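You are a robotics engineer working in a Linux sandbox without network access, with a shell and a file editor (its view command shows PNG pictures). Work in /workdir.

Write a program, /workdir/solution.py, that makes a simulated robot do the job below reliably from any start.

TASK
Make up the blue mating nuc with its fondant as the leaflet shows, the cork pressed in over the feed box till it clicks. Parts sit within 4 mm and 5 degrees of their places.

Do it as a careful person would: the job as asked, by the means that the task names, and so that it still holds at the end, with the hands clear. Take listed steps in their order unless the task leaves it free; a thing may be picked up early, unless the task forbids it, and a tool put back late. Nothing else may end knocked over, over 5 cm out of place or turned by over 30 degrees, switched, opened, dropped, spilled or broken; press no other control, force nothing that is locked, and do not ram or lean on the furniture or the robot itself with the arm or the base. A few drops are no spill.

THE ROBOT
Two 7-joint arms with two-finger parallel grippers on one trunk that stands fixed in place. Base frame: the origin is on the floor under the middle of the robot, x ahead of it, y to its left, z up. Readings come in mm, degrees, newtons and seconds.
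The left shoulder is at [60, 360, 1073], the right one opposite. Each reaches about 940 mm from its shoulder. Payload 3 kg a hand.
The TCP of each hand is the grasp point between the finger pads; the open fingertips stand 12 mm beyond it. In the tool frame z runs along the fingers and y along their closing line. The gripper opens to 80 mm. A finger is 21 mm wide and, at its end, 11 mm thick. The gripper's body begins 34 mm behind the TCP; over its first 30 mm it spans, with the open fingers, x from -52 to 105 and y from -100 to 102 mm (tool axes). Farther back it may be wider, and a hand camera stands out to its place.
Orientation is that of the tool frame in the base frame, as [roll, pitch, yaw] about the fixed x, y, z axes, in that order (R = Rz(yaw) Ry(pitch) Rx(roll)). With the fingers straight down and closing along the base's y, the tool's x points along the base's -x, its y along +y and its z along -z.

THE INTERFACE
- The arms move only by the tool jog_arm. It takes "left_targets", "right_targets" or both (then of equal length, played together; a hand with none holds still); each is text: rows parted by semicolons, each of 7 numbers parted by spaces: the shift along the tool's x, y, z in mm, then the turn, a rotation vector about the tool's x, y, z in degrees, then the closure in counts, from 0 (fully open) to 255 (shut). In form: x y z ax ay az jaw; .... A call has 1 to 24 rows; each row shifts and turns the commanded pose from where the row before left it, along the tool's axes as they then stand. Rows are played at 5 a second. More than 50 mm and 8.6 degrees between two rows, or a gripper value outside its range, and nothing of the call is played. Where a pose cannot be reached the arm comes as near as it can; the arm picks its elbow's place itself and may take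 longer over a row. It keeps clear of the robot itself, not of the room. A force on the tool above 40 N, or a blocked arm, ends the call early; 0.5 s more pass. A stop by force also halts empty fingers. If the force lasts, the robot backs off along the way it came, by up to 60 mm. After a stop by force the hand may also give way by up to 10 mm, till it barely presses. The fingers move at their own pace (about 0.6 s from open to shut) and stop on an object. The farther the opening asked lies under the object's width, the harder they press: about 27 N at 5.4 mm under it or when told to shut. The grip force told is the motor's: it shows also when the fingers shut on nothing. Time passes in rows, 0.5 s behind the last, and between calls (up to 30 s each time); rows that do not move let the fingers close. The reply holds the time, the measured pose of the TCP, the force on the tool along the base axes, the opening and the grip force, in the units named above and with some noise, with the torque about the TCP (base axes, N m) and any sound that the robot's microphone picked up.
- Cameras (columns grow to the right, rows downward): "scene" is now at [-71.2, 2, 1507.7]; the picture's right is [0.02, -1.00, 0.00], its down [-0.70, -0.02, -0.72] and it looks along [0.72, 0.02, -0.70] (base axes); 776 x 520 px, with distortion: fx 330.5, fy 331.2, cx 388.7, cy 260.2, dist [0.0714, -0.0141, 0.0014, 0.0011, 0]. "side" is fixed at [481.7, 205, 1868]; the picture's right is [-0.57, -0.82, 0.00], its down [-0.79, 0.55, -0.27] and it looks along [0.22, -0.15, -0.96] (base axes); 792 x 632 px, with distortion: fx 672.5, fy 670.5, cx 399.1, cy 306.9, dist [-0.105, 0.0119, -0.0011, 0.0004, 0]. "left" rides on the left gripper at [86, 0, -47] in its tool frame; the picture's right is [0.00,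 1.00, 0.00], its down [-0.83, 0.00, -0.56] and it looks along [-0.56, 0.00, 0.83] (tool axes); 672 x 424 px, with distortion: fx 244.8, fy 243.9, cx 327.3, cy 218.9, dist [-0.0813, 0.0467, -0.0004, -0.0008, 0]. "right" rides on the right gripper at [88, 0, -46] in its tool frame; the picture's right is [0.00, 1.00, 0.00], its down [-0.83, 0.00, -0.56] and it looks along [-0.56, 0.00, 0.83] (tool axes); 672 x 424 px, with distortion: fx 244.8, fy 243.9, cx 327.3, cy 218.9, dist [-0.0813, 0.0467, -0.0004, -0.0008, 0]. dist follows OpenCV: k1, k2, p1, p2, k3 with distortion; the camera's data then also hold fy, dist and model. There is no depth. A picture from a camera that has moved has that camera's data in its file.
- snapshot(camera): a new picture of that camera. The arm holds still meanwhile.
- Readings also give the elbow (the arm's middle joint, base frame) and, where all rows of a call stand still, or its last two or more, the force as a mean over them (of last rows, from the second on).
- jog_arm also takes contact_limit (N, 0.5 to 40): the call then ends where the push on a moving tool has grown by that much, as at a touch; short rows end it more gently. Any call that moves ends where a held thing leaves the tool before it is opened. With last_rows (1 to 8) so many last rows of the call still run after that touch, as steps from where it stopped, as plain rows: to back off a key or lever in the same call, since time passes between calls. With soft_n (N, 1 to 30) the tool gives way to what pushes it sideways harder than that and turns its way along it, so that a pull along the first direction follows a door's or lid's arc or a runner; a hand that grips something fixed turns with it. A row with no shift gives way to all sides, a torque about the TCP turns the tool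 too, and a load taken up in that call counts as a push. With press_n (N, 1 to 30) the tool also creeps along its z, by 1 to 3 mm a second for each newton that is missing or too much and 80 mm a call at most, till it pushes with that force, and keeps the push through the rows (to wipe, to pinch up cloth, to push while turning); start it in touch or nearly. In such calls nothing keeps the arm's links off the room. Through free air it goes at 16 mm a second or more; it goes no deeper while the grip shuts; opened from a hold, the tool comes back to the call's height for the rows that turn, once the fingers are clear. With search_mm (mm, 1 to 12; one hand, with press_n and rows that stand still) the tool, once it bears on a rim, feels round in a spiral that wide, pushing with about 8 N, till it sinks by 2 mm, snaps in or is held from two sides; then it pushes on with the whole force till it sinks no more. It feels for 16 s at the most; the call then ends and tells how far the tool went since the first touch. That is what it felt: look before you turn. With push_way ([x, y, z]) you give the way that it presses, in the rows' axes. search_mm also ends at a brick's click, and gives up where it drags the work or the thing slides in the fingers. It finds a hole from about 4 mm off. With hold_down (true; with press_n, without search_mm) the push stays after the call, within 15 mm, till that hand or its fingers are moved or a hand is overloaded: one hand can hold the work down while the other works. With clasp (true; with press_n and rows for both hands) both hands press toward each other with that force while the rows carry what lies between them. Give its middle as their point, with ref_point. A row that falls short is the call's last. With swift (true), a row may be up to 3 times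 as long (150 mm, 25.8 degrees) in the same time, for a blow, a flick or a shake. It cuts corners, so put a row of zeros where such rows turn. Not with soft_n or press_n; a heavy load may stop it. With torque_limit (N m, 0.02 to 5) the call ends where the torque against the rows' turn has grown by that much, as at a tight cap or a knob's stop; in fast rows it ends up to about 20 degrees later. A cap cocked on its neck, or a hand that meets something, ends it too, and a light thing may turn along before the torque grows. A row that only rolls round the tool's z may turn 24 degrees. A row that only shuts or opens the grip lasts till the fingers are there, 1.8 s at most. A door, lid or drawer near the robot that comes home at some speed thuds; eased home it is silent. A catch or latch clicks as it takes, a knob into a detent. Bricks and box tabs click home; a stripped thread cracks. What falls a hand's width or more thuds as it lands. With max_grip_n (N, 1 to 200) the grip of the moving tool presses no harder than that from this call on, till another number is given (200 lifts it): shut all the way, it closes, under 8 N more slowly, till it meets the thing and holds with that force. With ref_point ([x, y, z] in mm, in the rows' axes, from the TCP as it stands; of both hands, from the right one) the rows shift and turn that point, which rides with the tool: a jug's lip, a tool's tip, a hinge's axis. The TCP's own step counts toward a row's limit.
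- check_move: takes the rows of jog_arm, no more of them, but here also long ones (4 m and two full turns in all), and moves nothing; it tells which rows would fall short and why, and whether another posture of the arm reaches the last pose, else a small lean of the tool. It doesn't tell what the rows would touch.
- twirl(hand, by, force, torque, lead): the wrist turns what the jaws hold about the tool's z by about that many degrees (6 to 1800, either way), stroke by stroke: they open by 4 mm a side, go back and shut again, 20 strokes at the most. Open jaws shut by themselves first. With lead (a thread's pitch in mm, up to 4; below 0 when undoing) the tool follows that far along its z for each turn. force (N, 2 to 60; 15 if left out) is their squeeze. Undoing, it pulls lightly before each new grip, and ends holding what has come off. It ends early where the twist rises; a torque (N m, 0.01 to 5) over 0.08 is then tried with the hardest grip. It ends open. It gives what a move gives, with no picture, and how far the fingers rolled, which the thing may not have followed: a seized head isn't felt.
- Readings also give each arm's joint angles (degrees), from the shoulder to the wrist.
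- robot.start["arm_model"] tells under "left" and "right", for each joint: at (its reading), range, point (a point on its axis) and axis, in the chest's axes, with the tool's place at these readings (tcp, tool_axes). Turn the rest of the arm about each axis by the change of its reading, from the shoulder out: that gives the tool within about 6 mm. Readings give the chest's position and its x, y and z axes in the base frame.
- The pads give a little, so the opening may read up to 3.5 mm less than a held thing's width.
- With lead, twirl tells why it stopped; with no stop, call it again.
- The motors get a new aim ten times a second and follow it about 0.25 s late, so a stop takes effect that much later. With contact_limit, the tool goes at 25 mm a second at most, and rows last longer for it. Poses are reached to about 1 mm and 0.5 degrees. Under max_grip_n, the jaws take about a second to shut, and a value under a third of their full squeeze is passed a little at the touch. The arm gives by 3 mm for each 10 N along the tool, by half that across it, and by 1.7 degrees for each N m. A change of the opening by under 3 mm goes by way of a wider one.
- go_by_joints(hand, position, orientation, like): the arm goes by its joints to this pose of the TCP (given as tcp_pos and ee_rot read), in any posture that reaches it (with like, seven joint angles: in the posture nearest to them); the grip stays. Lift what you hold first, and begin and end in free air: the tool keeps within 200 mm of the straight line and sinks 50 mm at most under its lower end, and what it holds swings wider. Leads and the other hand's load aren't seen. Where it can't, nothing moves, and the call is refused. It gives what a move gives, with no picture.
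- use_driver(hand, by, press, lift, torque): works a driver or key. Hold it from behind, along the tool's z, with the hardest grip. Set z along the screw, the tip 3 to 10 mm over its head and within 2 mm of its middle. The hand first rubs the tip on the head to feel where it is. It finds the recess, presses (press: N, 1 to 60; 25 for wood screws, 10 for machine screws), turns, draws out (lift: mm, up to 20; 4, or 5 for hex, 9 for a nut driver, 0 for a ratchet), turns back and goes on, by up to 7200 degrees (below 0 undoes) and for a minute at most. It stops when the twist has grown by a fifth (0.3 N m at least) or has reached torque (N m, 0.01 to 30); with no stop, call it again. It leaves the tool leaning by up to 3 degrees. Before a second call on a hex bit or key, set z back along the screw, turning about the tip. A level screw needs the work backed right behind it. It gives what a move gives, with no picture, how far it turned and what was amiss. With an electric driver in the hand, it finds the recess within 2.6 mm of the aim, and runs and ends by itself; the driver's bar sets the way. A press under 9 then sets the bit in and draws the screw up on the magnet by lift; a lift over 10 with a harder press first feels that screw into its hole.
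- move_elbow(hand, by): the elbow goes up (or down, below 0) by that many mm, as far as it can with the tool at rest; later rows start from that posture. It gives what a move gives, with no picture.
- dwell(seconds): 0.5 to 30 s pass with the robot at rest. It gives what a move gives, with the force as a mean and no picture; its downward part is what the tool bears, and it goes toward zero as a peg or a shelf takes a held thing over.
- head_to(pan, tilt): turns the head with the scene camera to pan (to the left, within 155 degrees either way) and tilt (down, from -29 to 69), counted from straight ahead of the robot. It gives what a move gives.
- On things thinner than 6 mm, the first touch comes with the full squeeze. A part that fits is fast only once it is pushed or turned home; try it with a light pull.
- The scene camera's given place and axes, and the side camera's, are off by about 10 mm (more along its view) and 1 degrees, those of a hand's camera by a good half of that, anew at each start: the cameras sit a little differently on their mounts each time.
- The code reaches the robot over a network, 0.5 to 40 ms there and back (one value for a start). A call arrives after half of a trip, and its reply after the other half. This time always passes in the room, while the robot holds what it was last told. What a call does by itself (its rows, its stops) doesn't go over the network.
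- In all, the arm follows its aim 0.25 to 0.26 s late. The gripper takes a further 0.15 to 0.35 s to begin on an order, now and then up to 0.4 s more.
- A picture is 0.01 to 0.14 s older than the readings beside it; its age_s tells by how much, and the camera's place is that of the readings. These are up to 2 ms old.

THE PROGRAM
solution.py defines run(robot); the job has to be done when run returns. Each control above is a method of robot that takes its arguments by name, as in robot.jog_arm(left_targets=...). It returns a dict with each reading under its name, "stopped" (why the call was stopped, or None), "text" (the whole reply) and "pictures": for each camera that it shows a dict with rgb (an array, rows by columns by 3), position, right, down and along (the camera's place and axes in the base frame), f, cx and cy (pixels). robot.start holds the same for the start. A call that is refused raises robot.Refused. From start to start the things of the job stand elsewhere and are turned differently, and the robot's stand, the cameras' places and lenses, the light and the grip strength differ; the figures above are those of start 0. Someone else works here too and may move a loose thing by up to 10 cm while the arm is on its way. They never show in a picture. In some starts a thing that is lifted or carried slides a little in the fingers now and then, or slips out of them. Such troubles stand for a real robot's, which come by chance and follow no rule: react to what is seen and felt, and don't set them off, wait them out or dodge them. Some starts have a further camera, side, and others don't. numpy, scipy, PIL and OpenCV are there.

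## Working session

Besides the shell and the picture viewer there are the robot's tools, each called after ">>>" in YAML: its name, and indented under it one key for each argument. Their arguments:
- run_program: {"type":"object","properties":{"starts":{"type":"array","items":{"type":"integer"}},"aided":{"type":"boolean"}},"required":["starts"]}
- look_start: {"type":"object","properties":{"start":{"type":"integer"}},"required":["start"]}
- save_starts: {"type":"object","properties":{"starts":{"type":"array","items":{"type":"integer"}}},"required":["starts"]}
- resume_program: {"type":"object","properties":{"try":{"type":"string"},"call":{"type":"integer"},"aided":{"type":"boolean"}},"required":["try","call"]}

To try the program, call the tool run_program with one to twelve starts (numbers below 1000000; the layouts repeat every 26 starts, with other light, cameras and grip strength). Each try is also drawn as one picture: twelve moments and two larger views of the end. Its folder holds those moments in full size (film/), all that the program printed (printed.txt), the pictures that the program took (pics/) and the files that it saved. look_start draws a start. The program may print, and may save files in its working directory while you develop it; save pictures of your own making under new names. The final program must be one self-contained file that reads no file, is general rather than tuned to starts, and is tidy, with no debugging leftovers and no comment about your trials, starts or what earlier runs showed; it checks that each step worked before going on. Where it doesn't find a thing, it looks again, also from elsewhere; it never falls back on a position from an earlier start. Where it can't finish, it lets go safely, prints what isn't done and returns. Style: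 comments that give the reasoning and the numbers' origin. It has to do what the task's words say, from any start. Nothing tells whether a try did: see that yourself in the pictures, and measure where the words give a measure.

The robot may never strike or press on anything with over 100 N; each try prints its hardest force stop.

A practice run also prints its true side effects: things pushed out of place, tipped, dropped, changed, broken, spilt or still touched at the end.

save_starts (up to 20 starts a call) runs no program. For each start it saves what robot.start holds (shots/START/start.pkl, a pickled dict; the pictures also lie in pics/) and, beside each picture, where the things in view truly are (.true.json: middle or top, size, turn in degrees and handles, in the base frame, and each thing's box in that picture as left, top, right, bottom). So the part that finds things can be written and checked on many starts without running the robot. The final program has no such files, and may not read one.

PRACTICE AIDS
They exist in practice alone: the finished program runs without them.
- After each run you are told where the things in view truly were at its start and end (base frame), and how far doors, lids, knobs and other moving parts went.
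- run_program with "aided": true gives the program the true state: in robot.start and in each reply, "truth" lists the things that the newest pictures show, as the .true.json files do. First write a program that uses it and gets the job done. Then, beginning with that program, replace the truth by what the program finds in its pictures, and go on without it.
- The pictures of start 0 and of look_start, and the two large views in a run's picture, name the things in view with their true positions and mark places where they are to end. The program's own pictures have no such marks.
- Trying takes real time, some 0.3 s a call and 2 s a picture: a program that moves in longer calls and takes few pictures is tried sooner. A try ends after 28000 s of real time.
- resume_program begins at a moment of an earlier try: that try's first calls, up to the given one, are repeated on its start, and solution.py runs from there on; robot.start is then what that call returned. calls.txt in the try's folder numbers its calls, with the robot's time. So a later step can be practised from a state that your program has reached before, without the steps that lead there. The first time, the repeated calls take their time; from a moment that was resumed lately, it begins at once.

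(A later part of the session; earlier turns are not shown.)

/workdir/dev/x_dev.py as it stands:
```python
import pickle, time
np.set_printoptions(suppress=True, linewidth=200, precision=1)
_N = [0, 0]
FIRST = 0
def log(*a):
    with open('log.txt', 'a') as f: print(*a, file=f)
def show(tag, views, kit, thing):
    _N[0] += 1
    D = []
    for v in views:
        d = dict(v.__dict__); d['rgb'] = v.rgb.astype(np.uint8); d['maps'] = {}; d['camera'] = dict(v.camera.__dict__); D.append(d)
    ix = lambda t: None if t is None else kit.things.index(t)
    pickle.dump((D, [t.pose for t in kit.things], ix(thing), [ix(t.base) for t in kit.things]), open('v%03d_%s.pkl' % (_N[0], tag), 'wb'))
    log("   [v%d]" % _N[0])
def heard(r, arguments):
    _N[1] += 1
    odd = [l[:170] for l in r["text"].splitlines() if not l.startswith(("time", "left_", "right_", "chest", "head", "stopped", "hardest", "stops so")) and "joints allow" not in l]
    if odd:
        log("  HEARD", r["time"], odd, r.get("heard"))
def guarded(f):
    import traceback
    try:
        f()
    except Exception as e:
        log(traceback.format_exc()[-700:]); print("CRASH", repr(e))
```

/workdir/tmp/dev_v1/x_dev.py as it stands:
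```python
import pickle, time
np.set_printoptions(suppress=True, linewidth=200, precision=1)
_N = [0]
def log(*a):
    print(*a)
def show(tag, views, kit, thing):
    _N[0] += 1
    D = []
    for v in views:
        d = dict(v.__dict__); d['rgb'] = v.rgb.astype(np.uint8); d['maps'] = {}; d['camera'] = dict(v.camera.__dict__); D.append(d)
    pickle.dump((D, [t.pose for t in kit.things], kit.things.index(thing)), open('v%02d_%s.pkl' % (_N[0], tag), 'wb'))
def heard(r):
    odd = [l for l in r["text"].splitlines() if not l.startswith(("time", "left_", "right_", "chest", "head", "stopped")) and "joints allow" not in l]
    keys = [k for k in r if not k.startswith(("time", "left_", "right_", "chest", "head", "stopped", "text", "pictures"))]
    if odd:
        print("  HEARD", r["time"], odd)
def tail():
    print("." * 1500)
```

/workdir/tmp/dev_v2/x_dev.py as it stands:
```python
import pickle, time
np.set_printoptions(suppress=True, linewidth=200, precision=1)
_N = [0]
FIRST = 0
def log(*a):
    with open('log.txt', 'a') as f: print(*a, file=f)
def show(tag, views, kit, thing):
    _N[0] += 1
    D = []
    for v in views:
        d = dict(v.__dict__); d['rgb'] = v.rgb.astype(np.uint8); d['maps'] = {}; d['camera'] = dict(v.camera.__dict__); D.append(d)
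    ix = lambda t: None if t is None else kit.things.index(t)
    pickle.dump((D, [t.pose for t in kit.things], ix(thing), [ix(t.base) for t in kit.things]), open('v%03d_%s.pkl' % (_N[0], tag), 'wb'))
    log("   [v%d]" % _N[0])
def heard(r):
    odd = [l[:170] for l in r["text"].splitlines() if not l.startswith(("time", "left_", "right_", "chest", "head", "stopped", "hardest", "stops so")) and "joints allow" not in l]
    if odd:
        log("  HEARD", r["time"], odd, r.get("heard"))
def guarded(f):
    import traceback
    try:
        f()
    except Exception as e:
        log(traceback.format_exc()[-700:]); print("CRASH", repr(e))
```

View /workdir/tmp/a.png

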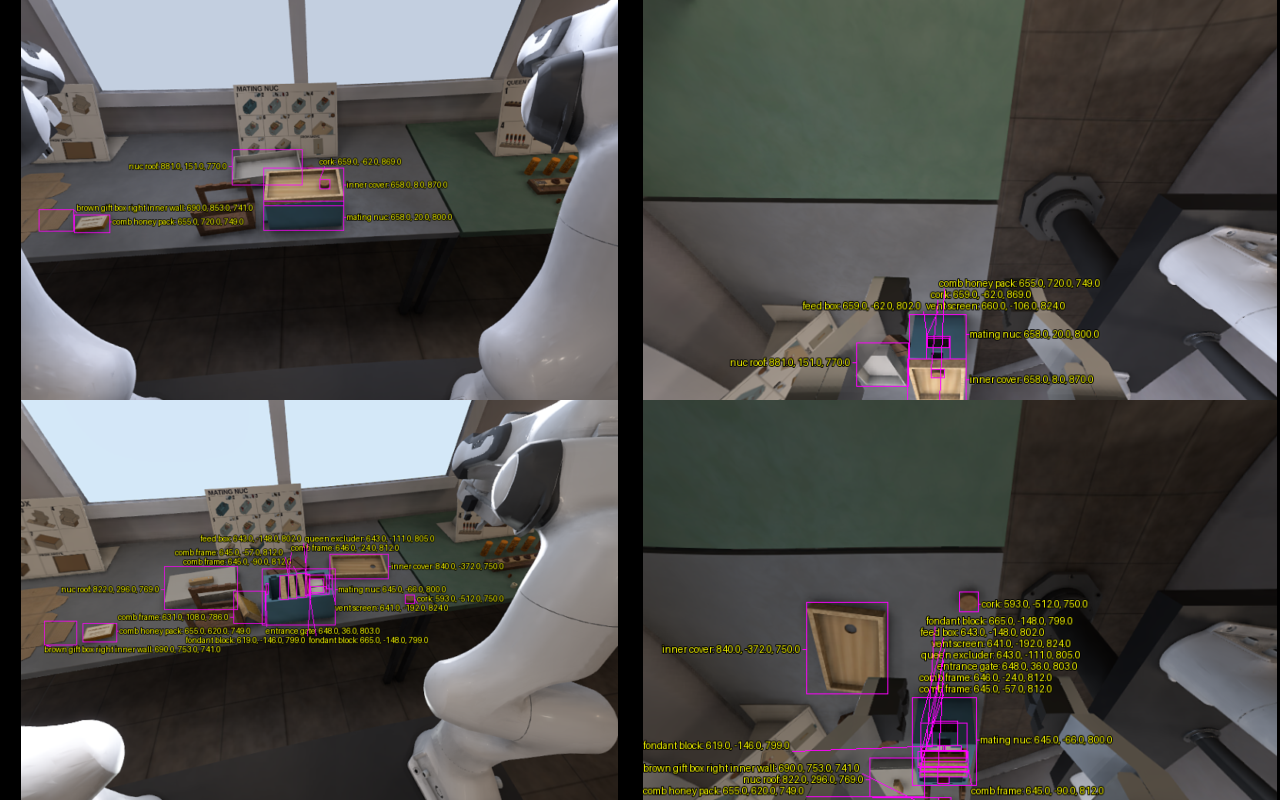

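```bash
cd /workdir; export OMP_NUM_THREADS=1; cat dev/p1_geom.py; grep -l " relay" runs/0*/log.txt
```

```text
import contextlib
import functools
import itertools

import cv2
import numpy as np
from scipy.spatial.transform import Rotation

# ---------------------------------------------------------------------------
# Poses (4 x 4 matrices; mm and degrees throughout)
# ---------------------------------------------------------------------------
UP = np.array([0.0, 0.0, 1.0])


def shift(x=0.0, y=0.0, z=0.0):
    pose = np.eye(4)
    pose[:3, 3] = x, y, z
    return pose


def turn(x=0.0, y=0.0, z=0.0):
    """Pose that turns by the rotation vector (x, y, z)."""
    pose = np.eye(4)
    pose[:3, :3] = cv2.Rodrigues(np.radians([x, y, z], dtype=float))[0]
    return pose


def nudge(six):
    return shift(*six[:3]) @ turn(*six[3:])


def inverse(pose):
    back = np.eye(4)
    back[:3, :3] = pose[:3, :3].T
    back[:3, 3] = -pose[:3, :3].T @ pose[:3, 3]
    return back


def apply(pose, points):
    return np.asarray(points, float) @ pose[:3, :3].T + pose[:3, 3]


def raised(pose, by):
    return shift(z=by) @ pose


def six_of(pose):
    """Shift and rotation vector of a pose: the inverse of nudge."""
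    return np.r_[pose[:3, 3], Rotation.from_matrix(pose[:3, :3]).as_rotvec(degrees=True)]


def heading(pose):
    return np.degrees(np.arctan2(pose[1, 0], pose[0, 0]))


def upright(pose):
    return shift(*pose[:3, 3]) @ turn(z=heading(pose))


def wrap(angle):
    return (angle + 180.0) % 360.0 - 180.0


def span(reach, step):
    return np.arange(-reach, reach + step / 2, step)


def norm(vector):
    return float(np.linalg.norm(vector))


# ---------------------------------------------------------------------------
# Solids made of boxes
# ---------------------------------------------------------------------------
def box(x, y, z):
    """A box from three ranges; a single number stands for plus and minus that."""
    return np.array([(-r, r) if np.isscalar(r) else r for r in (x, y, z)], float).T


def corners(boxes):
    return np.array([corner for block in boxes for corner in itertools.product(*block.T)])


def carve(blocks, hollows):
    """The boxes that are left when the hollows are cut out of the blocks."""
    for hollow in hollows:
        left = []
        for block in blocks:
            if np.any(block[0] >= hollow[1]) or np.any(block[1] <= hollow[0]):
                left.append(block)
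                continue
            rest = block.copy()
            for axis, side in itertools.product((1, 0, 2), (0, 1)):
                if (rest[side, axis] - hollow[side, axis]) * (2 * side - 1) > 1e-6:
                    piece = rest.copy()
                    piece[1 - side, axis] = rest[side, axis] = hollow[side, axis]
                    left.append(piece)
        blocks = left
    return blocks


def cells(low, high, step):
    """The middles of the equal cells, about step long, between low and high."""
    count = max(1, round((high - low) / step))
    return low + (np.arange(count) + 0.5) * (high - low) / count


class Shape:
    """A solid, with sample points along its convex edges and within it for fitting it to pictures.

    rings are circular edges (x, y, z, radius, 1 if their face looks up or -1 if down); plain
    are boxes that belong to it but show no clean edges.
    """

    def __init__(self, blocks=(), hollows=(), rings=(), plain=(), step=4.0):
        solid = carve(list(blocks), hollows)
        self.boxes = np.array(solid + list(plain))
        self.bounds = np.array([self.boxes[:, 0].min(0), self.boxes[:, 1].max(0)])
        self.middle, self.size = self.bounds.mean(0), self.bounds[1] - self.bounds[0]
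        self.thin = self.size[0] < 4
        # Seen from anywhere, a point within the solid is covered by the solid's own colour.
        cell = norm(self.size) / 14
        core = [point for block in solid or plain
                for point in itertools.product(*(cells(low, high, cell) for low, high in block.T))]
        self.core = np.array(core)[np.argsort(np.arange(len(core)) * 0.618 % 1)[:90]]  # an even scatter
        points, ways, outs = [], [], []  # each point, its edge's direction, and the signs of its two faces
        for block, axis, sides in itertools.product(solid, range(3), itertools.product((0, 1), (0, 1))):
            across = [k for k in range(3) if k != axis]
            along = cells(*block[:, axis], step)
            row = np.zeros((len(along), 3))
            row[:, axis] = along
            row[:, across] = block[sides, across]
            # An edge is convex where just one of the four quadrants round it is solid.
            filled = np.zeros(len(row))
            for quadrant in itertools.product((-0.1, 0.1), repeat=2):
                probe = row.copy()
                probe[:, across] += quadrant
                probe[:, axis] += 0.013
                filled += self.contains(probe)
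            points += list(row[filled == 1])
            ways += [np.eye(3)[axis]] * int(np.sum(filled == 1))
            outs += [(2 * np.array(sides) - 1) @ np.eye(3)[across]] * int(np.sum(filled == 1))
        for x, y, z, radius, face in rings:
            for angle in np.linspace(0, 2 * np.pi, 40, endpoint=False):
                points.append([x + radius * np.cos(angle), y + radius * np.sin(angle), z])
                ways.append([-np.sin(angle), np.cos(angle), 0])
                outs.append([round(np.cos(angle)), round(np.sin(angle)), face])
        self.points, self.ways, self.outs = np.array(points), np.array(ways), np.array(outs)

    def contains(self, points):
        inside = (points[:, None] > self.boxes[:, 0]) & (points[:, None] < self.boxes[:, 1])
        return inside.all(2).any(1)


def hidden(eye, points, pose, boxes, grow=0.0):
    """Which of the points the boxes (at that pose) hide from the eye."""
    back = inverse(pose)
    start = apply(back, eye)
    way = (apply(back, points) - start).T
    pace = 1 / np.where(np.abs(way) < 1e-9, 1e-9, way)[:, :, None]

    def hits(low, high, rays):
        one, two = (low - grow - start).T[:, None] * pace[:, rays], (high + grow - start).T[:, None] * pace[:, rays]
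        enter, leave = np.minimum(one, two).max(0), np.maximum(one, two).min(0)
        return ((enter < leave) & (enter < 1) & (leave > 0)).any(1)

    # Most rays miss even the box round them all.
    hit = hits(boxes[:, 0].min(0)[None], boxes[:, 1].max(0)[None], slice(None))
    if hit.any():
        hit[hit] = hits(boxes[:, 0], boxes[:, 1], hit)
    return hit


def gap(pose_a, boxes_a, pose_b, boxes_b):
    """Least distance between two sets of boxes along a separating axis; below 0 if they overlap."""
    between = inverse(pose_a) @ pose_b
    spin = between[:3, :3]
    axes = np.vstack([np.eye(3), spin.T, np.cross(np.eye(3)[:, None], spin.T[None]).reshape(9, 3)])
    length = np.linalg.norm(axes, axis=1)
    axes = axes[length > 0.05] / length[length > 0.05, None]
    apart = (apply(between, boxes_b.mean(1))[None] - boxes_a.mean(1)[:, None]) @ axes.T
    reach_a = (boxes_a[:, 1] - boxes_a[:, 0]) / 2 @ np.abs(axes).T
    reach_b = (boxes_b[:, 1] - boxes_b[:, 0]) / 2 @ np.abs(axes @ spin).T
    return float((np.abs(apart) - reach_a[:, None] - reach_b[None]).max(2).min())


runs/013_start76/log.txt
runs/020_start128/log.txt
runs/024_start152/log.txt
runs/024_start154/log.txt
```

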